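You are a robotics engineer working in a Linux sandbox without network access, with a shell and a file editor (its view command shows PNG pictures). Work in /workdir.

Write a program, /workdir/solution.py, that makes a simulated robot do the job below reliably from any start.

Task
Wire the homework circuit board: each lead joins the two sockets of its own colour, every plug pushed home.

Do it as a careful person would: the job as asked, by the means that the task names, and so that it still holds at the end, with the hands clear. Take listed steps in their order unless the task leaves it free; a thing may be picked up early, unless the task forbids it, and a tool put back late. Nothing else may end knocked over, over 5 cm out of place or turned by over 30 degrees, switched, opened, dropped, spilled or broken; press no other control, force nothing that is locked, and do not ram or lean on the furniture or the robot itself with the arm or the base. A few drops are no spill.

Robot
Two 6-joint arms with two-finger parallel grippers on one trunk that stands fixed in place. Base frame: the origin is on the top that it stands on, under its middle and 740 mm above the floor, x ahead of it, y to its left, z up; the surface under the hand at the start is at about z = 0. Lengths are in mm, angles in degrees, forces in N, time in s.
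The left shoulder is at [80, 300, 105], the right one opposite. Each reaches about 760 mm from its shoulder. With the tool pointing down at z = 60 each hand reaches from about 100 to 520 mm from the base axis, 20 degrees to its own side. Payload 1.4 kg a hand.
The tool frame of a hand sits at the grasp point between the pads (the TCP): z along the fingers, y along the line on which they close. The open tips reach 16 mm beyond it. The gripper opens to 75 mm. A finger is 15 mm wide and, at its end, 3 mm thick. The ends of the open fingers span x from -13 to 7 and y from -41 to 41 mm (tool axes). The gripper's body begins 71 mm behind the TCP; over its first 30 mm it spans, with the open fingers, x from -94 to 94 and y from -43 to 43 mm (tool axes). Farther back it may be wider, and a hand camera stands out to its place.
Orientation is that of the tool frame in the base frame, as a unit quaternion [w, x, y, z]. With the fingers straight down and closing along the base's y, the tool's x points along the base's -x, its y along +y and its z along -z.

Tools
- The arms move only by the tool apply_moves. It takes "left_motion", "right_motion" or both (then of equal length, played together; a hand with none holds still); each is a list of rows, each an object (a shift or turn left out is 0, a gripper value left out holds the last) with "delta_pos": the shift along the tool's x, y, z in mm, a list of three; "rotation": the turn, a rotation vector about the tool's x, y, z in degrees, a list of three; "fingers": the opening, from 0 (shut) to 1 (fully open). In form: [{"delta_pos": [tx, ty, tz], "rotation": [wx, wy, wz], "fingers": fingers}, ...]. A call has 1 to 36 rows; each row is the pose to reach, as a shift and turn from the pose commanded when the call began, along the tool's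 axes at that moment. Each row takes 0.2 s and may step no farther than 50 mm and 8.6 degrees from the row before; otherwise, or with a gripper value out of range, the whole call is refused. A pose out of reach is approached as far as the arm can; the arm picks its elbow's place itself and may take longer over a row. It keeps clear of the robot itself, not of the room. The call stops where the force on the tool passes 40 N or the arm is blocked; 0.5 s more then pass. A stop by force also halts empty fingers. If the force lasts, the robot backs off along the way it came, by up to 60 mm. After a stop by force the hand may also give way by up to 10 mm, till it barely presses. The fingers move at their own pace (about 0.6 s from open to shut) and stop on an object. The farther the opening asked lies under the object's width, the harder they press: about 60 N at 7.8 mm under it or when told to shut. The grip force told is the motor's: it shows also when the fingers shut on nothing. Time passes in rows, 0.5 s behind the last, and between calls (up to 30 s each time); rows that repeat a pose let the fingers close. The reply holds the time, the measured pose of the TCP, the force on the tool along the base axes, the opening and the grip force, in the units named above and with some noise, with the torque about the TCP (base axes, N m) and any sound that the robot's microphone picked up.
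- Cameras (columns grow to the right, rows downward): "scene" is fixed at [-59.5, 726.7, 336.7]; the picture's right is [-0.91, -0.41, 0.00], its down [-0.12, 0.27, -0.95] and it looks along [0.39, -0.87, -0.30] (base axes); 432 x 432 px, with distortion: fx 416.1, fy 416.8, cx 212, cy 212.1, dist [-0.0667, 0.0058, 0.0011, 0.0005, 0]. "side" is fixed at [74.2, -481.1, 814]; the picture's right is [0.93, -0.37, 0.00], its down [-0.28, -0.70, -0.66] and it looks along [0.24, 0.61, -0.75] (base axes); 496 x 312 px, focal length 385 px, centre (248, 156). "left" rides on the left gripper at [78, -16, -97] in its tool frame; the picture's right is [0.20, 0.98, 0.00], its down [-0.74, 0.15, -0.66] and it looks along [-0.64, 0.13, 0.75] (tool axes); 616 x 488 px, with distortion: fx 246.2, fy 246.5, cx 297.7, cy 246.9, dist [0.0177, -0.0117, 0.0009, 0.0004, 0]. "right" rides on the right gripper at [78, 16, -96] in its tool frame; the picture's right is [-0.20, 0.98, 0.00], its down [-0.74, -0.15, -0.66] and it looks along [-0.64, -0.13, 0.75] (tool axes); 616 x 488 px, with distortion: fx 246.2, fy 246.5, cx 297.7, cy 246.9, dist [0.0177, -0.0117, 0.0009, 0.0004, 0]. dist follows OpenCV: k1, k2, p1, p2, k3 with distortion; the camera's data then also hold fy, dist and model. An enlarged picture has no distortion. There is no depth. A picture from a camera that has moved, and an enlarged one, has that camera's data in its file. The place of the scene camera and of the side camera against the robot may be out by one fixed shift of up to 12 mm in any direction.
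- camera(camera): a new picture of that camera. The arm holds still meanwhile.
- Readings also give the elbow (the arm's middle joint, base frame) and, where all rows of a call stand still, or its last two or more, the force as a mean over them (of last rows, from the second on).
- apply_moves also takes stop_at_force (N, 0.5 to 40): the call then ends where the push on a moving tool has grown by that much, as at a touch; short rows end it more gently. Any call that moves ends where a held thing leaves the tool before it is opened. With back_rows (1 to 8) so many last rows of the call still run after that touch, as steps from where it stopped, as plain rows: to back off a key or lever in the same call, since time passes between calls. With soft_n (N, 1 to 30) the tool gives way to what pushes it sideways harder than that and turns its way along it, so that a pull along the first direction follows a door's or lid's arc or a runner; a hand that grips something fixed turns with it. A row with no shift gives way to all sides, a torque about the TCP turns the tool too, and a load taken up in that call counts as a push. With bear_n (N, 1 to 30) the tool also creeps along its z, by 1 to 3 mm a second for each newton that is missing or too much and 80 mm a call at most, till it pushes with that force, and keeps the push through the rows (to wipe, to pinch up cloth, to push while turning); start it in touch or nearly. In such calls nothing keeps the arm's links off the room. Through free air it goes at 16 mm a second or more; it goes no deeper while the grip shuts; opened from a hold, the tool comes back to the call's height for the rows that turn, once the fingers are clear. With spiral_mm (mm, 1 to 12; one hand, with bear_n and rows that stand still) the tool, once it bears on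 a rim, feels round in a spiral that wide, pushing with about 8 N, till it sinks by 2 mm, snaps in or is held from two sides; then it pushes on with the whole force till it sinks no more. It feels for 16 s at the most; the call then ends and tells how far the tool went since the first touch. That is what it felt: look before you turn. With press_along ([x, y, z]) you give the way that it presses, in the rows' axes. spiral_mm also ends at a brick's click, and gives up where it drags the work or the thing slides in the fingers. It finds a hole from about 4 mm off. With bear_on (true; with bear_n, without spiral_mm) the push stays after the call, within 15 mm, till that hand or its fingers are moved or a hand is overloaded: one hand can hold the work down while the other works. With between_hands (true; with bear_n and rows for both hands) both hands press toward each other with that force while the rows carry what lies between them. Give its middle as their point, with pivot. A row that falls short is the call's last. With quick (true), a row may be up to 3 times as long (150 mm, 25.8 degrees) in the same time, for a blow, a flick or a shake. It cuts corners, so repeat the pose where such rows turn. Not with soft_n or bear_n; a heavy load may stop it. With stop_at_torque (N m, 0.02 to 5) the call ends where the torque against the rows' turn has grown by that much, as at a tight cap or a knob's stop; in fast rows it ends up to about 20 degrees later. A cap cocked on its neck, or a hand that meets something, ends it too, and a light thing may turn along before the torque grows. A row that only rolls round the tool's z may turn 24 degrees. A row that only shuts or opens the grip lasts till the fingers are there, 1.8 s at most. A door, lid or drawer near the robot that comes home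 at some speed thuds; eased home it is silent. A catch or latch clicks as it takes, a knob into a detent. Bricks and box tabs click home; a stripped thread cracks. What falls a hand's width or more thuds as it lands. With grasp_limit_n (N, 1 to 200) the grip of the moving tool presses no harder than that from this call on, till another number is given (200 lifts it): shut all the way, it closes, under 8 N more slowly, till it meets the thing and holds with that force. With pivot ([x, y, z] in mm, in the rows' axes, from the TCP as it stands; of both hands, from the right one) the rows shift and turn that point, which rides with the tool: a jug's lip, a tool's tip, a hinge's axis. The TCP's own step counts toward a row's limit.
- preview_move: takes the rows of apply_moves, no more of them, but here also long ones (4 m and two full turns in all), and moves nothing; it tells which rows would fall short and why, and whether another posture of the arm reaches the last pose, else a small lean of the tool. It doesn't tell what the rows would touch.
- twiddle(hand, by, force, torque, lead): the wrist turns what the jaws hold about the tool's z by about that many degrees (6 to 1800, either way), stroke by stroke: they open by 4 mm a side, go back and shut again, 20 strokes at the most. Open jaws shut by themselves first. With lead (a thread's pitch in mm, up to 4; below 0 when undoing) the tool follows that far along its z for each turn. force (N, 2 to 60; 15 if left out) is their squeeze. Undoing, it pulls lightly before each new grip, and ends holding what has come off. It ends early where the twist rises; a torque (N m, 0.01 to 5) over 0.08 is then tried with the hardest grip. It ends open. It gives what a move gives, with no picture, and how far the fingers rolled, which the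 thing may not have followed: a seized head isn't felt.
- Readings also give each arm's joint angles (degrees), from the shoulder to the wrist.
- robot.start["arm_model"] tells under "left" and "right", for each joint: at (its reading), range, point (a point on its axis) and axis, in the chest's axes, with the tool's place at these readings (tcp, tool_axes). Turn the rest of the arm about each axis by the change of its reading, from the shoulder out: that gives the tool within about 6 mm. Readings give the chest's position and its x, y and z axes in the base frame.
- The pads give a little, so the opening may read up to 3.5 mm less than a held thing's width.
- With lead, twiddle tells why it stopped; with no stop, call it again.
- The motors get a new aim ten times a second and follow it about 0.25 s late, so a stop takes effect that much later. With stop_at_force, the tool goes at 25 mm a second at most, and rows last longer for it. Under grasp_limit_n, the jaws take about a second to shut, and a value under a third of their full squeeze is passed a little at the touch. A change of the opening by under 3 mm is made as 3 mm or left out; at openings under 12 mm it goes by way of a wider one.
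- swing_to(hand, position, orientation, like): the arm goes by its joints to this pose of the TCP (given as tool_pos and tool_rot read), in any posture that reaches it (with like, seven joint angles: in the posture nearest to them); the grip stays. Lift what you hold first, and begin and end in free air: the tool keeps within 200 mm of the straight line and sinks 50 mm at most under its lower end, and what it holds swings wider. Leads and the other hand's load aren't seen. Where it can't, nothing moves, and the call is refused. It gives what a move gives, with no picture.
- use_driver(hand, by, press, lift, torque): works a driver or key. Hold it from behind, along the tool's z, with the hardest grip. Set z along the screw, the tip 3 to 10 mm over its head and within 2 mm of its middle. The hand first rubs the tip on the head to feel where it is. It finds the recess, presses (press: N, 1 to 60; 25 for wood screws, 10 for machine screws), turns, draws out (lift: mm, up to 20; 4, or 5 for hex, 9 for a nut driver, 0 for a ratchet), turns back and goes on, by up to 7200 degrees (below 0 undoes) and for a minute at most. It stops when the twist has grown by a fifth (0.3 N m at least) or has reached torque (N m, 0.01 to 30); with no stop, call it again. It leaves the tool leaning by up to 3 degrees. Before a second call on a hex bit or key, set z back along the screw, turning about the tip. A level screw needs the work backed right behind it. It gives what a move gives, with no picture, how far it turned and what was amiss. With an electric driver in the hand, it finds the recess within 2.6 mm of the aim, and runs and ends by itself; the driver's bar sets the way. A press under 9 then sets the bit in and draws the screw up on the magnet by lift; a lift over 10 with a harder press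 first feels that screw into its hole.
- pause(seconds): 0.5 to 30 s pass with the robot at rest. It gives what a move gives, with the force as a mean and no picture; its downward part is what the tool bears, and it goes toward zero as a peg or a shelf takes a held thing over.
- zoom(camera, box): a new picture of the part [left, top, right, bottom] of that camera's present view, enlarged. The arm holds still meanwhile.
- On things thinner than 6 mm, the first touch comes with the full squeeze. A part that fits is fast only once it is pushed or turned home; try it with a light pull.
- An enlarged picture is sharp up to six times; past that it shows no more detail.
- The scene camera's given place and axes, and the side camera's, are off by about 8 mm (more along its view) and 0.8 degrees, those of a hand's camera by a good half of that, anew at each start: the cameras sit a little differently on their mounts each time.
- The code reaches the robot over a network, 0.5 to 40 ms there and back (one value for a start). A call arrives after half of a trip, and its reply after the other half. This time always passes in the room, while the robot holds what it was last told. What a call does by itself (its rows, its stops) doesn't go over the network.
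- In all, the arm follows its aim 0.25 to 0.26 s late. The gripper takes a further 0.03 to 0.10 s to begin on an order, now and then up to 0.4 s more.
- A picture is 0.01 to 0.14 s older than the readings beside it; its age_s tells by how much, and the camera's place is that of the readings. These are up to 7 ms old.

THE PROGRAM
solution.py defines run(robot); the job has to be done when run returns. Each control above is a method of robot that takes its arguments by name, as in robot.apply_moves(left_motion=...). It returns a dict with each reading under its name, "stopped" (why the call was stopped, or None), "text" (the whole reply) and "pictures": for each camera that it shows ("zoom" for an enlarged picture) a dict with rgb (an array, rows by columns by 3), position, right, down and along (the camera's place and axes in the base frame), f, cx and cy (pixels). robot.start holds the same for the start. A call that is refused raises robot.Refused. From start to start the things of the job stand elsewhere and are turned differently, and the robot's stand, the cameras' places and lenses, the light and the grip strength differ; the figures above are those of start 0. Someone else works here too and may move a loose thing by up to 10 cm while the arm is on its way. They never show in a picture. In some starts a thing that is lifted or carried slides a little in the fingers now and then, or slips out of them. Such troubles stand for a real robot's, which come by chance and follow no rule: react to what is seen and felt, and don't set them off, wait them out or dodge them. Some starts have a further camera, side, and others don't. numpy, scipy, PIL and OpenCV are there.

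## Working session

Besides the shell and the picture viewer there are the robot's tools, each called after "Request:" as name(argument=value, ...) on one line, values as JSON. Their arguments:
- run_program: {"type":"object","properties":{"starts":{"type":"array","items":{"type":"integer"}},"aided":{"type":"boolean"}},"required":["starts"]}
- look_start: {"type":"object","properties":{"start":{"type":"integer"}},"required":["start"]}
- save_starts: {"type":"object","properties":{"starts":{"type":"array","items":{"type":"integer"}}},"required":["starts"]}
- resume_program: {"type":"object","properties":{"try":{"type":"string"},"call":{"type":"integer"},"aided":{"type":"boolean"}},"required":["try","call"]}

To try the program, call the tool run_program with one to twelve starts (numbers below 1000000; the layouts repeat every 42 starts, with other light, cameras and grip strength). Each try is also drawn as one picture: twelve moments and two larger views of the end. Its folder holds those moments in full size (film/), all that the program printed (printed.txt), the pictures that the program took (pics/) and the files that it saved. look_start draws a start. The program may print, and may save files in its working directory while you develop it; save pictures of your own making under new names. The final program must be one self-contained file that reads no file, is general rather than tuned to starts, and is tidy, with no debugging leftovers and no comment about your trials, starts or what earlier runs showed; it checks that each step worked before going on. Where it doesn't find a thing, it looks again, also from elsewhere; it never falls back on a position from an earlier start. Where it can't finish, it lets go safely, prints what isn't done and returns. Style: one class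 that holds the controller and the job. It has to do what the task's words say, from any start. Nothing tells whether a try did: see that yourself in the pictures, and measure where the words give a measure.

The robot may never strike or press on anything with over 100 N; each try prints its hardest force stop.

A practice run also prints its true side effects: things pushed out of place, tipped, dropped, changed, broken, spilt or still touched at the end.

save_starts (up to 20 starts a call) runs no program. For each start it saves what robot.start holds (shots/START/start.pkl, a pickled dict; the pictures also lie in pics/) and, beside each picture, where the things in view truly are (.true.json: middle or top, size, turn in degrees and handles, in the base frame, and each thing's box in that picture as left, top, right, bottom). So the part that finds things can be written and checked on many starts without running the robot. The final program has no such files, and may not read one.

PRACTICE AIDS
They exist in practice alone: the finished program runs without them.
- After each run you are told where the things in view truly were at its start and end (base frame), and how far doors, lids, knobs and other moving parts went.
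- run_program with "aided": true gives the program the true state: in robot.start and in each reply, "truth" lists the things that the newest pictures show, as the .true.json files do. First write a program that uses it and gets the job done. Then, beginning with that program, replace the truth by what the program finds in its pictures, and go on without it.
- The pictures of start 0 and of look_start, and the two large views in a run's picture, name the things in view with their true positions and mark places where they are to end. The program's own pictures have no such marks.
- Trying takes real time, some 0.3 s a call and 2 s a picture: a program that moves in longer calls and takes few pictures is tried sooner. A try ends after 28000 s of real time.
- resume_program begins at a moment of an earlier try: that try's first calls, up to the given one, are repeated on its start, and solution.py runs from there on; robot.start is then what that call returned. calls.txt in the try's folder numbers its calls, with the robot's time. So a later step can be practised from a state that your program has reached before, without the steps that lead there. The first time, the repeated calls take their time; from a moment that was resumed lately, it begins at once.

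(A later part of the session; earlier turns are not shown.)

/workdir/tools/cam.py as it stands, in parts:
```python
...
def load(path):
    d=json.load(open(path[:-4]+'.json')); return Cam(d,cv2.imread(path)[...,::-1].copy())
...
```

```bash
cd /workdir && cat src/80_handle.py && cat /tmp/pk.py && cat tools/tracer.py
```

```text
    # ------------------------------------------------------------------ handling plugs

    def touch_down(self, hand, pos, rot):
        """Lowers a hand till it rests lightly on what lies at about the height of this pose."""
        self.move(hand, pos - self.UP, rot, stride=8.0)
        for depth in (6.0, 11.0, 16.0):
            height = self.pose(hand)[0][2]
            self.follow(hand, [self.solve(hand, pos - depth * self.UP, rot)[0]], start=self.aims[hand])
            if height - self.pose(hand)[0][2] < 2.5:
                break
        rest = np.r_[pos[:2], self.pose(hand)[0][2]]
        self.follow(hand, [self.solve(hand, rest, rot)[0]], start=self.aims[hand])

    def pick(self, grip):
        """Takes a lying plug between the fingertips and lifts it."""
        hand, plug = grip.hand, grip.plug

        def pose(centre, height):
            heading = self.bearing(plug.axis) + grip.flip + grip.skew
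            pos, rot = self.grip_pose(centre, heading, grip.tilt, grip.ahead, grip.roll, grip.opening)
            return pos + height * self.UP, rot

        self.park(self.other(hand))
        self.travel(hand, *pose(plug.centre, 45.0), lowest=90.0, opening=60.0)
        seen = self.inspect(hand, plug, 45.0)
        if seen is None or abs(seen.axis @ plug.axis) < 0.9:
            raise self.Trouble(f"the {plug.colour} plug is not where it was seen")
        seen.axis *= np.sign(seen.axis @ plug.axis)
        plug = seen
        self.move(hand, *pose(plug.centre, 18.0), opening=grip.opening)
        view = self.close_look(hand, plug.centre, 32.0)
        seen = self.fit_lying(view, plug.colour, plug.centre, plug.axis)
        if seen.support > 0.6:
            plug = seen
        self.hints = [hint for hint in self.hints if np.linalg.norm(hint.centre - plug.centre) > 20]
        # The touch tells how high the table is, and so how far along the line of sight the plug lies.
        centre, sight, table = plug.centre, plug.centre - view.origin, 0.0
        for again in (False, True):
            if again:
                self.move(hand, *pose(centre, table + 7.0), stride=8.0)
            self.touch_down(hand, *pose(centre, table))
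            pos, rot = self.pose(hand)
            table = pos[2] - self.fingertip_depth(rot, grip.opening)
            centre = view.origin + sight * (table + self.RADIUS - view.origin[2]) / sight[2]
            if np.linalg.norm(pose(centre, table)[0] - pos) < 3.0:
                break
        self.set_jaws(hand, 0.0)
        axis = self.unit(plug.axis * (1, 1, 0) @ rot * (1, 0, 1))
        self.held = self.grasp(hand, plug.colour, (centre - pos) @ rot * (1, 0, 1), axis)
        if not 9.0 < self.width(hand) < 13.0:
            self.let_go()
            self.expect(plug.colour, centre)
            raise self.Trouble(f"the fingers did not close on the {plug.colour} plug alone")
        self.shift(hand, 45 * self.UP)
        self.check_held()

    def check_held(self):
        if self.width(self.held.hand) < 7.5:
            raise self.Trouble(f"the {self.held.colour} plug has slipped")

    def expect(self, colour, point):
        """Notes that a plug should lie on the table under a point."""
        self.hints.append(SimpleNamespace(colour=colour, centre=np.r_[point[:2], self.RADIUS], score=2.0))

    def let_go(self):
        """Opens the fingers a little and takes them off the plug."""
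        hand, self.held = self.held.hand, None
        self.set_jaws(hand, 24.0)
        pos, rot = self.pose(hand)
        self.move(hand, pos + 30 * self.UP - 15 * rot[:, 2], rot)

    def lay_down(self, pos, rot):
        """Lays the held plug on the table, with the tool at this pose."""
        grip = self.held
        self.travel(grip.hand, pos + 35 * self.UP, rot, lowest=90.0, stride=25.0)
        self.touch_down(grip.hand, pos, rot)
        self.let_go()
        self.expect(grip.colour, pos + rot @ grip.centre)

    def hold_board(self, push):
        """Presses the board down on the table with the other hand's shut fingers. Gives whether they rest on it."""
        hand, rot, corner, spot = push.holder, push.rot, self.FINGER_OUTLINE[2], self.BARE_SPOTS[push.spot]
        origin, axes = self.panel()
        planned = origin + axes @ spot - rot @ corner
        self.travel(hand, planned + 50 * self.UP, rot, lowest=150.0, opening=0.0)
        self.holder = hand
        self.locate_socket(push.hand, push.index)
        origin, axes = self.panel()
        pos = origin + axes @ spot - rot @ corner
        if np.linalg.norm(pos - planned) > 10:
            return False
        self.move(hand, pos + 22 * self.UP, rot)
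        self.touch_down(hand, pos, rot)
        rest = self.joints(hand)
        for share in (0.4, 0.7, 1.0):
            self.exert(hand, -share * push.force * rot[2], corner, rest)
            now, rot_now = self.pose(hand)
            tip = (now + rot_now @ corner - origin) @ axes
            near = min(self.box_distance(tip * (1, 1, 0) + 45 * self.UP, *box) for box in self.FITTINGS)
            if not (tip[0] > 4 and abs(tip[1]) < 167 and abs(tip[2] - spot[2]) < 10 + 10 * share and near > 2):
                self.failed_holds[hand][push.spot] += 1
                return False
        return True

    def free_board(self):
        if self.holder:
            hand, self.holder = self.holder, None
            self.relax(hand)
            self.shift(hand, 30 * self.UP)
            self.park(hand)

    def locate_socket(self, hand, index):
        """Looks at the panel, which may have been moved, and gives the place and the inward axis of a socket."""
        view = self.snap(hand)
        self.loosen_panel(3.0, 1.0)
        fit = self.see_panel(view)
        if fit is None:
            raise self.Trouble("the panel is not to be seen")
        return self.seen_socket(view, fit, index), view.axes @ fit.axes[:, 0]

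    def offset(self, grip, socket):
        """Where the tip of the held plug is, from a socket, in the panel's axes."""
        pos, rot = self.pose(grip.hand)
        return (pos + rot @ self.tip(grip) - socket) @ self.panel()[1]

    def pin_aims(self, push, places, force, leans=(0.0, 0.0, 0.0)):
        """Joint aims that press the tip of the held plug along its axis with a force, at these places and leans."""
        grip = self.held
        places, leans = np.broadcast_arrays(places, leans)
        rot = self.socket_pose(grip, places, 0.0, push.roll)[1]
        rot = self.turn(leans) @ self.align(rot @ grip.axis, push.inward) @ rot
        joints = self.solve(grip.hand, places - rot @ self.tip(grip), rot)[0]
        return joints + self.strain(grip.hand, joints, force * grip.axis, self.tip(grip))

    def spiral(self, radius, count, phase=0.0):
        """Vectors in the panel's plane that circle in from a radius to nothing."""
        angles = phase + 0.62 * np.arange(count)
        circle = np.stack([0 * angles, np.cos(angles), np.sin(angles)], -1) @ self.panel()[1].T
        return np.linspace(radius, 0, count)[:, None] * circle

    def bring_to_socket(self):
        """Carries the held plug in front of a free socket of its colour, and gives the plan for pushing it in."""
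        grip, hand = self.held, self.held.hand
        self.see_held(grip)
        for _ in range(3):
            holds = self.hold_options(self.other(hand))
            plans = [self.plan_push(grip, index, holds) for index in self.free_sockets(grip.colour)]
            if not any(plans):
                raise self.Trouble(f"the {grip.colour} plug cannot be pushed in as it is held")
            push = min(filter(None, plans), key=lambda plan: plan.cost)
            planned = self.socket(push.index)
            stands = [self.socket_pose(grip, planned + rise * self.UP, gap, push.roll, dip)
                      for gap, rise, dip in ((70, 8, 30), (55, 5, 30), (45, 0, 35), (45, 15, 20), (30, 15, 0))]
            stand = next((stand for stand in stands if self.solve(hand, *stand)[1] > 3), stands[-1])
            self.travel(hand, *stand, lowest=90.0, stride=25.0)
            self.check_held()
            slid = self.see_held(grip)
            if np.linalg.norm(self.locate_socket(hand, push.index)[0] - planned) < 10 and slid < 7:
                return push
        raise self.Trouble("the board or the held plug keeps moving")

    def touch_panel(self, push):
        """Sets the pin on the panel just above its socket. Gives the place aimed at and that of the hole."""
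        grip, hand = self.held, self.held.hand
        socket = self.socket(push.index)
        for gap, rise, touch in ((26.0, 2.0, False), (13.0, 6.0, True), (13.0, 11.0, True)):
            self.move(hand, *self.socket_pose(grip, socket + rise * self.UP, gap, push.roll), stride=8.0)
            self.check_held()
            self.see_held(grip)
            planned = socket
            socket, push.inward = self.locate_socket(hand, push.index)
            if np.linalg.norm(socket - planned) > 20:
                raise self.Trouble("the board has moved")
            if not touch:
                continue
            place = socket + rise * self.UP
            self.follow(hand, [self.pin_aims(push, place, force) for force in (0.0, self.FEEL_FORCE)], stride=6.0)
            socket, push.inward = self.locate_socket(hand, push.index)
            depth = self.offset(grip, socket)[0]
            if depth < 3.5 or rise > 10:
                break
            self.draw_back(push, socket)        # the pin may have slipped into the hole: touch higher up
        # The camera tells the tip's direction well but its distance badly; the touch supplies that.
        sight = self.pose(hand)[1] @ (self.tip(grip) - self.camera_in_tool(hand)[0])
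        return place, socket + sight / (sight @ push.inward) * depth

    def feel_for_hole(self, push, place, hole):
        """Rubs the pin round on the panel in shrinking spirals till it sinks in. Gives whether it did."""
        grip, axes = self.held, self.panel()[1]
        for radius in (2.5, 4.0, 5.5, 7.0, 9.0):
            place = place - axes @ (self.offset(grip, hole) * (0, 1, 1))
            places = place + self.spiral(radius, 22, radius)
            self.play(grip.hand, self.pin_aims(push, places, self.FEEL_FORCE), self.aims[grip.hand])
            if self.offset(grip, hole)[0] > 2.7:
                return True
        return False

    def plug_in(self, push):
        """Guides the pin of the held plug into its socket and pushes it home."""
        grip = self.held
        for _ in range(2):
            place, hole = self.touch_panel(push)
            if self.feel_for_hole(push, place, hole):
                grip.index = push.index
                if self.push_home(push, hole):
                    return
                grip.index = None
            self.draw_back(push, hole)
        raise self.Trouble(f"the {grip.colour} plug did not go into its socket")

    def draw_back(self, push, hole):
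        """Takes the pin straight back from the panel, or out of its socket."""
        grip, normal = self.held, self.panel()[1][:, 0]
        pos, rot = self.pose(grip.hand)
        tip = pos + rot @ self.tip(grip)
        if self.offset(grip, hole)[0] > 3.0:
            self.follow(grip.hand, [self.pin_aims(push, tip, -4.0)], stride=10.0, start=self.aims[grip.hand])
        self.follow(grip.hand, [self.pin_aims(push, tip - 30 * normal, 0.0)], stride=10.0, start=self.aims[grip.hand])

    def push_home(self, push, hole):
        """Pushes the held plug in with a slight wobble, harder step by step. Gives whether it went home."""
        grip, hand, full = self.held, self.held.hand, self.TIP - self.FRONT
        home = hole + self.panel()[1] @ np.r_[full, self.offset(grip, hole)[1:]]
        most = self.strength(hand, self.joints(hand), grip.axis, self.tip(grip))
        self.snapped = False
        for force in self.PUSH_FORCES:
            aims = self.pin_aims(push, home, min(force, most), self.spiral(2.5, 16, force))
            self.play(hand, np.vstack([self.sample_path(hand, [self.aims[hand], aims[0]], 12.0), aims]), self.aims[hand])
            gave_way = self.offset(grip, hole)[0] > full + 0.5 * force + 3
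            if self.snapped or gave_way or force > most or np.linalg.norm(self.reading[hand + "_ft_force"]) > 30:
                break
        self.relax(hand)
        if self.snapped:
            return True
        self.see_held(grip)
        miss = self.offset(grip, self.locate_socket(hand, push.index)[0]) - (full, 0, 0)
        return self.width(hand) > 7.5 and (np.abs(miss) < (7, 4, 5)).all()

import sys,re,time; sys.path.insert(0,'/workdir/tools')
from offline import *
class W(BoardWirer):
    def edge_score(self, view, centres, axes, blur):
        side = self.unit(np.cross(axes, view.origin - centres))[..., None, :]
        axes, centres = axes[..., None, :], centres[..., None, :]
        near = np.cross(side, axes)
        along = np.linspace(-12, 12, 13)[:, None]
        pts = [centres + along * axes] * 2; out = [side + 0 * along, -side + 0 * along]
        for end in (self.FRONT, self.REAR):
            facing = np.sign(end) * ((view.origin - centres - end * axes) * axes).sum(-1, keepdims=True) > 0
            angles = np.radians(np.linspace(-1, 1, 13))[:, None] * np.where(facing, 130, 70)
            out.append(np.cos(angles) * near + np.sin(angles) * side); pts.append(centres + end * axes + 0 * angles)
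        pts, out = np.concatenate(pts, -2), np.concatenate(out, -2)
        inner, outer = (self.sample(view.smooth, self.project(view, pts + (self.RADIUS - 0.1 + s) * out)) for s in (-blur, blur))
        step = np.linalg.norm(inner - outer, axis=-1)
        return (step / (step + 0.25)).mean(-1)
    def retrace(self, view, plug, reach, wcol=0.5):
        centre, heading = np.r_[plug.centre[:2], self.RADIUS], self.bearing(plug.axis)
        sight = (centre - view.origin) / (centre - view.origin)[2]
        span = np.arange(-reach, reach + 0.1, 1.0)
        for steps, blur in (((span, span, 0, (-5, 0, 5)), 0.8), ((np.arange(-1, 1.1, 0.25),) * 2 + (np.arange(-4, 11), (-2, 0, 2)), 0.4),((np.arange(-.3, .31, 0.1),) * 2 + (np.arange(-1, 1.1,.25), (-1, 0, 1)), 0.25)):
            x, y, rise, yaw = self.combinations(*steps)
            centres, axes = centre + np.stack([x, y, 0 * x], -1) + np.outer(rise, sight), self.towards(heading + yaw)
            scores = self.edge_score(view, centres, axes, blur)
            e=scores
            if blur>.5: scores = scores + wcol*self.outline_score(view, plug.colour, centres, axes)
            best = scores.argmax(); centre, heading = centres[best], heading + yaw[best]
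        return centre, heading, e[best]
if __name__=='__main__':
  D=pickle.load(open('/tmp/pk.pkl','rb')); run=None
  for c in D:
    if c['run']!=run: run=c['run']; w,recs=replay(run); w.__class__=W
    for k,prior,reach in (('hover',c['plan'],18),('low',c.get('hover'),7)):
        if k+'_n' not in c: continue
        v=restore(w,*recs[c[k+'_n']]); w.paint(v,np.linalg.norm(prior[0]-v.origin))
        c[k+'_e']=w.retrace(v,SimpleNamespace(colour=c['colour'],centre=prior[0],axis=w.towards(np.array(prior[1]))),reach); c[k+'_o']=v.origin
  pickle.dump(D,open('/tmp/pk2.pkl','wb'))
"""verbose subclass for practice runs (not part of the final program)"""
import sys,time,traceback,pickle; sys.path.insert(0,'/workdir/tools')
from dev import *
class Trace(Dev):
    limit=None; troubles=0; patience=99
    def __init__(s,robot):
        s.logf=open('trace.txt','w'); s.t0=time.time(); s.saved=[]; s.points={}; super().__init__(robot)
    def log(s,*a):
        print(f'[{s.ncall} {s.reading["time_s"]:.0f}s]',*a,file=s.logf); s.logf.flush()
    def st(s,h):
        r=s.reading; p,R=s.pose(h); return f'pos {p} w {r[h+"_width"]} F {r[h+"_ft_force"]} T {r[h+"_ft_torque"]}'
    def tp(s,colour,near):
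        c=[(np.linalg.norm(b-near),b,s.bearing(d),t) for a,b,d,t in s.true_plugs() if a==colour]
        if not c: return ''
        c=min(c,key=lambda x:x[0]); return f'true {c[1]} {c[2]:.0f} tilt {c[3]}'
    def command(s,name,**k):
        r=super().command(name,**k)
        extra={a:b for a,b in r.items() if not a.startswith(('left_','right_','chest','text','pictures','truth','time','stopped','left joints','right joints','stops so'))}
        if r['stopped'] or extra: s.log('    reply',r['stopped'],extra)
        return r
    def snap(s,hand,box=None):
        v=super().snap(hand,box); v.n=s.ncall
        s.saved.append(dict(n=s.ncall,hand=hand,joints=v.joints,opening=v.opening,state=s.state.copy(),seated=set(s.seated),other=s.joints(s.other(hand)),
                            held=s.held and (s.held.colour,s.held.centre.copy(),s.held.axis.copy()),truth=s.true_plugs(),board=s.true_panel()))
        return v
    def note_table(s,view):
        f=super().note_table(view); s.log('survey',view.hand,view.tool[0].round(),' '.join(f'{p.colour}({p.centre[0]:.0f},{p.centre[1]:.0f},{s.bearing(p.axis):.0f}|{p.score:.2f})' for p in f)); return f
    def inspect(s,hand,hint,reach=55.):
        p=super().inspect(hand,hint,reach)
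        s.log('  inspect',hint.colour,hint.centre[:2].round(),'->',p and f'{p.centre} {s.bearing(p.axis):.0f} score {p.score:.2f} lead {p.lead:.2f} sup {p.support:.2f}',s.tp(hint.colour,hint.centre)); return p
    def plan(s,plugs):
        g=super().plan(plugs)
        s.log('PLAN',g.plug.colour,g.plug.centre[:2].round(),g.hand,'flip',g.flip,'skew',g.skew,'roll',g.roll,'tilt',g.tilt,'ahead %.1f'%g.ahead,'open',g.opening,'cost %.1f'%g.cost,'land',g.landing and (g.landing[0].round(),round(s.bearing(g.landing[1][:,1])-90+g.flip))); return g
    def fit_lying(s,view,colour,centre,axis):
        f=super().fit_lying(view,colour,centre,axis)
        if sys._getframe(1).f_code.co_name=='pick': s.log('  low look',f.centre,'%.0f'%s.bearing(f.axis),'sup %.2f'%f.support)
        return f
    def touch_down(s,hand,pos,rot):
        super().touch_down(hand,pos,rot); s.log('  touch',hand,'off',s.pose(hand)[0]-pos,'F',s.reading[hand+'_ft_force'])
    def pick(s,g):
        super().pick(g); s.log('  picked w',s.width(g.hand),s.reading[g.hand+'_finger_force'],'held',s.held.centre)
    def set_jaws(s,hand,o):
        super().set_jaws(hand,o)
        if o==0: s.log('  shut',s.width(hand))
    def permitted(s,hand,pos,rot):
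        n=s.ncall; ok=super().permitted(hand,pos,rot)
        if s.ncall>n: s.log('  preview',hand,pos.round(),'%.0f'%s.foot_gap(pos,rot),ok)
        return ok
    def see_held(s,g):
        c,a=g.centre.copy(),g.axis.copy(); f=super().see_held(g); up=np.cross([0,1,0],a)*-1
        s.log('  held change along %.1f up %.1f side %.1f pitch %.1f tip %.1f looks %d'%((g.centre-c)@a,(g.centre-c)@up,g.centre[1]-c[1],np.degrees(g.axis@up),f,len(g.edges))); s.saved[-1]['fit']=(g.centre.copy(),g.axis.copy()); return f
    def bring_to_socket(s):
        p=super().bring_to_socket(); s.log('  push',p.index,'roll',p.roll,'holder',s.BARE_SPOTS[p.spot],'hd %.0f'%(s.bearing(p.rot[:,1])-90),'tilt %.0f'%np.degrees(np.arccos(-p.rot[2,2])),'force %.0f'%p.force,'cost %.1f'%p.cost); return p
    def hold_board(s,p):
        ok=super().hold_board(p); o,A=s.panel(); P,R=s.pose(p.holder)
        s.log('  holding',(P+R@s.FINGER_OUTLINE[2]-o)@A,'F',s.reading[p.holder+'_ft_force'],'turn',s.turn_vector(R@p.rot.T),'' if ok else 'FAILED HOLD'); return ok
    def locate_socket(s,hand,index):
        before=s.socket(index); k=super().locate_socket(hand,index); s.log('  socket moved',k[0]-before,'vs filtered',k[0]-s.socket(index),'lean',np.degrees(k[1]@s.panel()[1])[1:]); return k
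    def offset(s,grip,socket):
        o=super().offset(grip,socket)
        if getattr(s,'_n',0)!=s.ncall:
            s._n=s.ncall; P,R=s.pose(grip.hand); A=s.panel()[1]; F=np.array(s.reading[grip.hand+'_ft_force'])@A
            s.log('    tip',sys._getframe(1).f_code.co_name[:5],o,'axis',np.degrees((R@grip.axis)@A)[1:],'F',F.round(),'lag %.0f'%np.linalg.norm(s.lag(grip.hand)))
        return o
    def pin_aims(s,push,places,force,*a):
        s.force=force; return super().pin_aims(push,places,force,*a)
    def push_home(s,push,hole):
        ok=super().push_home(push,hole); s.offset(s.held,hole); s.log('   pushed',ok,'snap',s.snapped,'at %.0f N'%s.force); return ok
    def standoff(s,view,fit,index):
        g=super().standoff(view,fit,index); tp=s.true_panel(); t=''
        if tp is not None:
            A=s.turn([0,0,tp[1]]); so=tp[0]+A@s.SOCKETS[index]
            c=[(b+4*d-so)@A for a,b,d,_ in s.true_plugs() if a==s.SOCKET_COLOURS[index]]
            if c: t=f'true gap {-min(c,key=np.linalg.norm)[0]-10:.1f} board {tp[0][:2]} {tp[1]}'
        s.log('CHECK',index,'gap',g if g is None else round(g,1),'fit',fit and fit.support,'rim',fit and fit.rims[index],t); return g
    def step(s):
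        if s.limit is not None and len(s.seated)>=s.limit or s.troubles>=s.patience: raise KeyboardInterrupt
        s.checkpoint()
        try: return super().step()
        except s.Trouble as t: s.log('TROUBLE',t); s.troubles+=1; raise
    def checkpoint(s):
        keep=('state','cov','aims','board_known','seated','mess','held','holder','setbacks','gaps','calibrated','failed_holds','repeats','mounts','chains')
        from types import SimpleNamespace
        import copy; d=copy.deepcopy({k:getattr(s,k) for k in keep}); d['hints']=[SimpleNamespace(colour=h.colour,centre=h.centre,score=h.score) for h in s.hints]
        d['start']={k:v for k,v in s.robot.start.items()} if s.ncall==0 else None; d['mess']=np.float16(s.mess)
        s.points[s.ncall]=d; s.log('STEP seated',sorted(s.seated))
    def go(s):
        try: s.run()
        except KeyboardInterrupt: pass
        except Exception: traceback.print_exc(file=sys.stdout); traceback.print_exc(file=s.logf)
        print('seated',sorted(s.seated),'calls',s.ncall,'real %.0f s'%(time.time()-s.t0)); s.logf.close(); pickle.dump(s.saved,open('views.pkl','wb')); pickle.dump(s.points,open('points.pkl','wb'))

def resumed(robot,run,n,cls=None):
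    """a Trace at the state that a traced run had at its STEP after call n"""
    pts=pickle.load(open(f'/workdir/runs/{run}/points.pkl','rb'))
    class R:
        start=pts[0]['start']; Refused=robot.Refused
        def __getattr__(w,name): return getattr(robot,name)
    s=(cls or Trace)(R()); s.reading=robot.start; s.points[0]=pts[0]
    s.__dict__.update({k:v for k,v in pts[n].items() if k!='start'}); s.mess=np.float32(s.mess); s.ncall=n
    return s
```

```bash
cd /workdir && cat /tmp/pk3.py | head -50; python3 - <<'E'
import pickle,numpy as np
D=pickle.load(open('/tmp/pk2.pkl','rb'))
print(D[0].keys())
for k in('hover_e','low_e'):
    s=np.array([c[k][2] for c in D if k in c]); print(k,len(s),np.sort(s)[:12].round(2),np.median(s).round(2))
E
cat src/20_motion.py
```

```text
import pickle,numpy as np
np.set_printoptions(precision=2,suppress=True,linewidth=170)
D=pickle.load(open('/tmp/pk2.pkl','rb')); rows=[]
for c in D:
    for k in ('hover','low'):
        if k+'_e' not in c: continue
        e,o=c[k+'_e'],c[k+'_o']
        if c[k] is None: print('NEW',c['run'],c[k+'_n'],e,'plan',c['plan']); continue
        u=(e[0]-o)/np.linalg.norm(e[0]-o); d=np.linalg.norm(np.cross(c[k][0]-o,u)); a=(e[1]-c[k][1]+90)%180-90
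        if d>1.2 or abs(a)>4 or e[2]<.35: print(c['run'],k,c[k+'_n'],c['colour'],'d %.1f ang %.0f score %.2f z %.1f'%(d,a,e[2],e[0][2]))
    if 'depth' in c:
        s=c['low'][0]-c['low_o']; slope=-s[2]/np.linalg.norm(s[:2]); t=np.cumsum([o[2] for o in c['offs']])
        true=t[-1]-(sum(c['along'])-c['depth'])*slope
        rows.append([true,t[0],t[-1],t.mean(),c['low_e'][0][2]-6,c['low'][0][2]-6,t[-1]-sum(c['along'])*slope,t[-1]-c['along'][0]*slope,slope,c['colour']=='black'])
R=np.array(rows); E=(R[:,1:8]-R[:,:1])/R[:,8:9]
print('t1 tlast tmean edge colour held held1'); print('mean',E.mean(0)); print('sd  ',E.std(0)); print('black',E[R[:,9]>0].mean(0),E[R[:,9]>0].std(0)); print(np.sort(E[:,3]).round(1))
print('-----')
for name,est in (('median',np.median(R[:,[1,2,4]],axis=1)),('mix',0.65*R[:,2]+0.35*R[:,4]),('clipmix',R[:,2]+np.clip(0.5*(R[:,4]-R[:,2]),-1.5,1.5)),('tlast',R[:,2])):
    e=(est-R[:,0])/R[:,8]; print(name,e.mean().round(2),e.std().round(2),np.sort(e)[[0,1,2,-3,-2,-1]])
for c in D:
    if c['run'] in ('025_start12','026_start25') and c.get('low_n') in (98,181): print(c['offs'],c['low_e'],c['along'],c['depth'])
H=np.array([np.r_[c['held'][[0,2]],c['tilt'],sum(c['along'])-c['depth']] for c in D if 'depth' in c]); t=np.radians(H[:,2])
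al=-H[:,0]*np.cos(t)+H[:,1]*np.sin(t); print('believed ahead',np.sort(al).round(0)); print('true ahead',np.sort(al+H[:,3]-1.6).round(0))
dict_keys(['run', 'colour', 'xy', 'hand', 'flip', 'tilt', 'offs', 'along', 'plan', 'hover_n', 'hover', 'low_n', 'low', 'held', 'held_n', 'depth', 'hover_e', 'hover_o', 'low_e', 'low_o'])
hover_e 150 [0.43 0.5  0.51 0.52 0.53 0.53 0.53 0.53 0.53 0.54 0.54 0.54] 0.64
low_e 145 [0.48 0.49 0.5  0.5  0.52 0.53 0.54 0.54 0.55 0.55 0.55 0.55] 0.66
    # ------------------------------------------------------------------ clearance

    @staticmethod
    def hand_hull():
        """Balls round the hand as rows of x, y, z, radius and the side of the finger that carries them."""
        finger = [(3, 1.5, 13, 2), (-3, 1.5, 13, 2), (2, 3, 2, 4), (-15, 3, 2, 4), (0, 5, -12, 6),
                  (-16, 5, -12, 6), (-29, 5, -12, 6), (-3, 9, -28, 9), (-24, 9, -28, 9), (-43, 9, -28, 9),
                  (-8, 13, -47, 14), (-36, 16, -47, 14), (-62, 22, -45, 12), (-82, 30, -55, 12)]
        balls = [(x, side * y, z, r, side) for x, y, z, r in finger for side in (-1, 1)]
        balls += [(x, y, -82, 19, 0) for x in (-12, -44, -76) for y in (-32, 0, 32)]
        balls += [(-44, 0, z, 34, 0) for z in (-120, -165, -205, -240)]
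        balls += [(10, 0, -125, 16, 0), (45, 0, -115, 20, 0), (84, -14, -103, 17, 0), (84, 14, -103, 17, 0)]
        return np.array(balls, float)

    def hull_points(self, pos, rot, opening):
        local = self.hull[:, :3] + np.multiply.outer(np.multiply.outer(opening, self.hull[:, 4]), [0, 0.5, 0])
        return np.asarray(pos)[..., None, :] + local @ np.swapaxes(rot, -1, -2)

    @staticmethod
    def box_distance(points, low, high):
        outside = np.maximum(np.asarray(low) - points, points - np.asarray(high))
        return np.linalg.norm(np.maximum(outside, 0), axis=-1) + np.minimum(outside.max(-1), 0)

    def foot_distance(self, points):
        """Distance from points to the pole in the robot's middle and to the feet of its arms."""
        gaps = [self.box_distance(points, (-45, -45, -50), (45, 45, 900))]
        for chain in self.chains.values():
            foot = chain.points[0] * (1, 1, 0)
            gaps.append(self.box_distance(points, foot - (60, 45, 50), foot + (45, 45, 150)))
        return np.min(gaps, axis=0)

    def foot_gap(self, pos, rot):
        return (self.foot_distance(self.hull_points(pos, rot, 25.0)) - self.hull[:, 3]).min(-1)

    def obstacle_distance(self, points, body=True):
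        """Distance from points to the board, the things on it, the plugs in it and the robot's feet."""
        gaps = [self.foot_distance(points)]
        if self.board_known:
            origin, axes = self.panel()
            local = (points - origin) @ axes
            boxes = [self.BODY] * body + self.FITTINGS + self.plug_boxes()
            gaps += [self.box_distance(local, low, high) for low, high in boxes]
        return np.min(gaps, axis=0)

    def plug_boxes(self):
        return [(self.SOCKETS[i] + (-36, -6, -6), self.SOCKETS[i] + (0, 6, 6)) for i in self.seated]

    def clearance(self, pos, rot, opening, body=True):
        """Room between the hand at these poses and the fixed obstacles."""
        return (self.obstacle_distance(self.hull_points(pos, rot, opening), body) - self.hull[:, 3]).min(-1)

    def arm_balls(self, hand, joints):
        """Centres and radii of balls round a whole arm."""
        pos, rot, places, _ = self.true_pose(hand, joints, links=True)
        steps = np.linspace(0, 1, 6)[:, None]
        links = [places[..., i:i + 1, :] * (1 - steps) + places[..., i + 1:i + 2, :] * steps for i in (1, 2)]
        centres = np.concatenate([self.hull_points(pos, rot, 30.0)] + links, -2)
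        return centres, np.r_[self.hull[:, 3] + 4, [45.0] * 12]

    def arm_gap(self, hand, joints, other_joints=None):
        """Room between one arm at these joint angles and the other arm, by default where it stands."""
        other = self.other(hand)
        mine, radii = self.arm_balls(hand, joints)
        theirs, their_radii = self.arm_balls(other, self.joints(other) if other_joints is None else other_joints)
        gaps = np.linalg.norm(mine[..., None, :] - theirs, axis=-1) - radii[:, None] - their_radii
        return gaps.min((-1, -2))

    # ------------------------------------------------------------------ motion

    def command(self, name, **arguments):
        """Calls a control that replies with readings, and keeps those."""
        try:
            self.reading = getattr(self.robot, name)(**arguments)
        except self.robot.Refused as refusal:
            raise self.Trouble(f"{name} was refused: {refusal}") from refusal
        self.snapped |= "snap" in str(self.reading.get("heard"))
        if self.reading["stopped"]:
            self.aims.update({hand: self.joints(hand) for hand in self.HANDS if hand + "_motion" in arguments})
        return self.reading

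    def sample_path(self, hand, route, stride):
        """Joint angles along a route, at most a stride (mm) and a lawful turn apart."""
        path = []
        for start, end in zip(route, route[1:]):
            fine = np.linspace(start, end, 21)
            pos, rot = self.forward(hand, fine)
            shift = np.linalg.norm(np.diff(pos, axis=0), axis=1).max() * 20
            turn = np.linalg.norm(self.turn_vector(rot[1:] @ np.swapaxes(rot[:-1], 1, 2)), axis=1).max() * 20
            count = int(np.ceil(max(shift / stride, turn / min(7.5, stride / 3), 1)))
            path += list(np.linspace(start, end, count + 1)[1:]) + [end]
        return np.array(path[:-1])

    def rows(self, hand, path, last):
        """Postures as rows of a move, counted from a posture that stands for the present aim."""
        origin, axes = self.forward(hand, last)
        pos, rot = self.forward(hand, path)
        return [{"delta_pos": shift.tolist(), "rotation": turn.tolist()}
                for shift, turn in zip((pos - origin) @ axes, self.turn_vector(axes.T @ rot))]

    def play(self, hand, path, last, opening=None):
        for first in range(0, len(path), 22):
            chunk = path[first:first + 22]
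            rows = self.rows(hand, chunk, last)
            if opening is not None:
                rows[0]["fingers"] = opening / self.FULL_OPENING
            reply = self.command("apply_moves", **{hand + "_motion": rows})
            if reply["stopped"]:
                raise self.Trouble(f"the {hand} hand was {reply['stopped']}")
            last = self.aims[hand] = chunk[-1]

    def permitted(self, hand, pos, rot):
        """Whether the robot, which keeps its arms off its own body, lets a hand come down to a pose."""
        if self.foot_gap(pos, rot) > 70:
            return True
        start, goal = self.joints(hand), self.solve(hand, pos - 4 * self.UP, rot)[0]
        path = np.vstack([np.linspace(start, self.raised(hand, goal, 150.0, 0.0), 6)[1:], goal])
        try:
            return "body" not in self.robot.preview_move(**{hand + "_motion": self.rows(hand, path, start)})["text"]
        except self.robot.Refused:
            return False

    def follow(self, hand, route, stride=35.0, opening=None, start=None):
        """Moves through joint-space waypoints, by default counted from where the arm is read to be."""
        start = self.joints(hand) if start is None else start
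        self.play(hand, self.sample_path(hand, [start] + list(route), stride), start, opening)

    def move(self, hand, pos, rot, stride=15.0, opening=None):
        """A short, direct move to a true pose."""
        joints, room = self.solve(hand, pos, rot)
        if room < -20:
            raise self.Trouble(f"the {hand} hand cannot reach {np.round(pos)}")
        limits = self.chains[hand].limits
        self.follow(hand, [np.clip(joints, limits[:, 0] + 0.5, limits[:, 1] - 0.5)], stride, opening)

    def shift(self, hand, by, stride=15.0, opening=None):
        pos, rot = self.pose(hand)
        self.move(hand, pos + by, rot, stride, opening)

    def exert(self, hand, force=(0.0, 0.0, 0.0), point=(0.0, 0.0, 0.0), goal=None):
        """Aims the soft joints so that at a posture, by default the present one, the hand exerts this force."""
        goal = self.joints(hand) if goal is None else goal
        aim = goal + self.strain(hand, goal, np.array(force), np.array(point))
        self.follow(hand, [aim], stride=12.0, start=self.aims[hand])

    def lag(self, hand):
        """Where the tool is, from where it is aimed."""
        return self.read_pose(hand)[0] - self.forward(hand, self.aims[hand])[0]

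    def relax(self, hand):
        """Takes the load off a hand where it stands."""
        for _ in range(2):
            if np.linalg.norm(self.lag(hand)) > 4.0:
                self.exert(hand)

    def raised(self, hand, joints, height, retreat):
        """A posture like this one, drawn back from the board and at least so high."""
        pos, rot = self.true_pose(hand, joints)
        pos = np.r_[pos[:2], max(pos[2], height)] - retreat * self.panel()[1][:, 0]
        limits = self.chains[hand].limits
        lifted, room = self.solve(hand, pos, rot)
        return joints if room < -60 else np.clip(lifted, limits[:, 0] + 2, limits[:, 1] - 2)

    def route_to(self, hand, goal, lowest):
        """Joint-space waypoints that reach a posture clear of everything, or None."""
        start, opening = self.joints(hand), self.width(hand)
        best, best_room = None, -np.inf
        for height in (lowest, 110.0, 150.0, 180.0):
            for back_out, back_in in ((0, 0), (50, 0), (0, 50), (50, 50), (110, 110), (-50, -50), (-90, -90)):
                route = [self.raised(hand, start, height, back_out), self.raised(hand, goal, height, back_in), goal]
                path = np.vstack([start, self.sample_path(hand, [start] + route, 12.0)])
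                pos, rot = self.true_pose(hand, path)
                above = (self.hull_points(pos, rot, opening)[..., 2] - self.hull[:, 3]).min(-1) - 12
                gaps = np.minimum(self.clearance(pos, rot, opening), self.arm_gap(hand, path))
                if self.held and self.held.hand == hand:
                    gaps = np.minimum(gaps, self.obstacle_distance(pos + rot @ self.tip(self.held)))
                # Near its two ends the path need not be clearer than these ends are.
                ends = [np.linalg.norm(pos - pos[i], axis=1) + 2 * np.abs(path - path[i]).max(1) for i in (0, -1)]
                room = min((gap - np.minimum.reduce([np.full(len(path), wanted), gap[0] - 2 + 0.1 * ends[0],
                                                     gap[-1] - 2 + 0.1 * ends[1]])).min()
                           for gap, wanted in ((gaps, 22.0), (above, 14.0)))
                if room >= 0:
                    return route
                if room > best_room:
                    best, best_room = route, room
        return best if best_room > -10 else None

    def travel(self, hand, pos, rot, lowest=60.0, stride=35.0, opening=None):
        """Goes to a true pose by way of free air."""
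        goal, room = self.solve(hand, pos, rot)
        route = self.route_to(hand, goal, lowest) if room > 0 else None
        if route is None:
            raise self.Trouble(f"no free way for the {hand} hand to {np.round(pos)}")
        self.follow(hand, route, stride, opening)

    def set_jaws(self, hand, opening):
        self.command("apply_moves", **{hand + "_motion": [{"fingers": opening / self.FULL_OPENING}] * 2})

    def parking(self, hand):
        side = 1 if hand == "left" else -1
        return np.array([270.0, side * 400.0, 190.0]), self.attitude(side * 20, 20)

    def parked(self, hand):
        return np.linalg.norm(self.pose(hand)[0] - self.parking(hand)[0]) < 30

    def park(self, hand):
        """Takes a hand out to its own side."""
        if not self.parked(hand):
            self.travel(hand, *self.parking(hand), lowest=110.0, stride=45.0)
```

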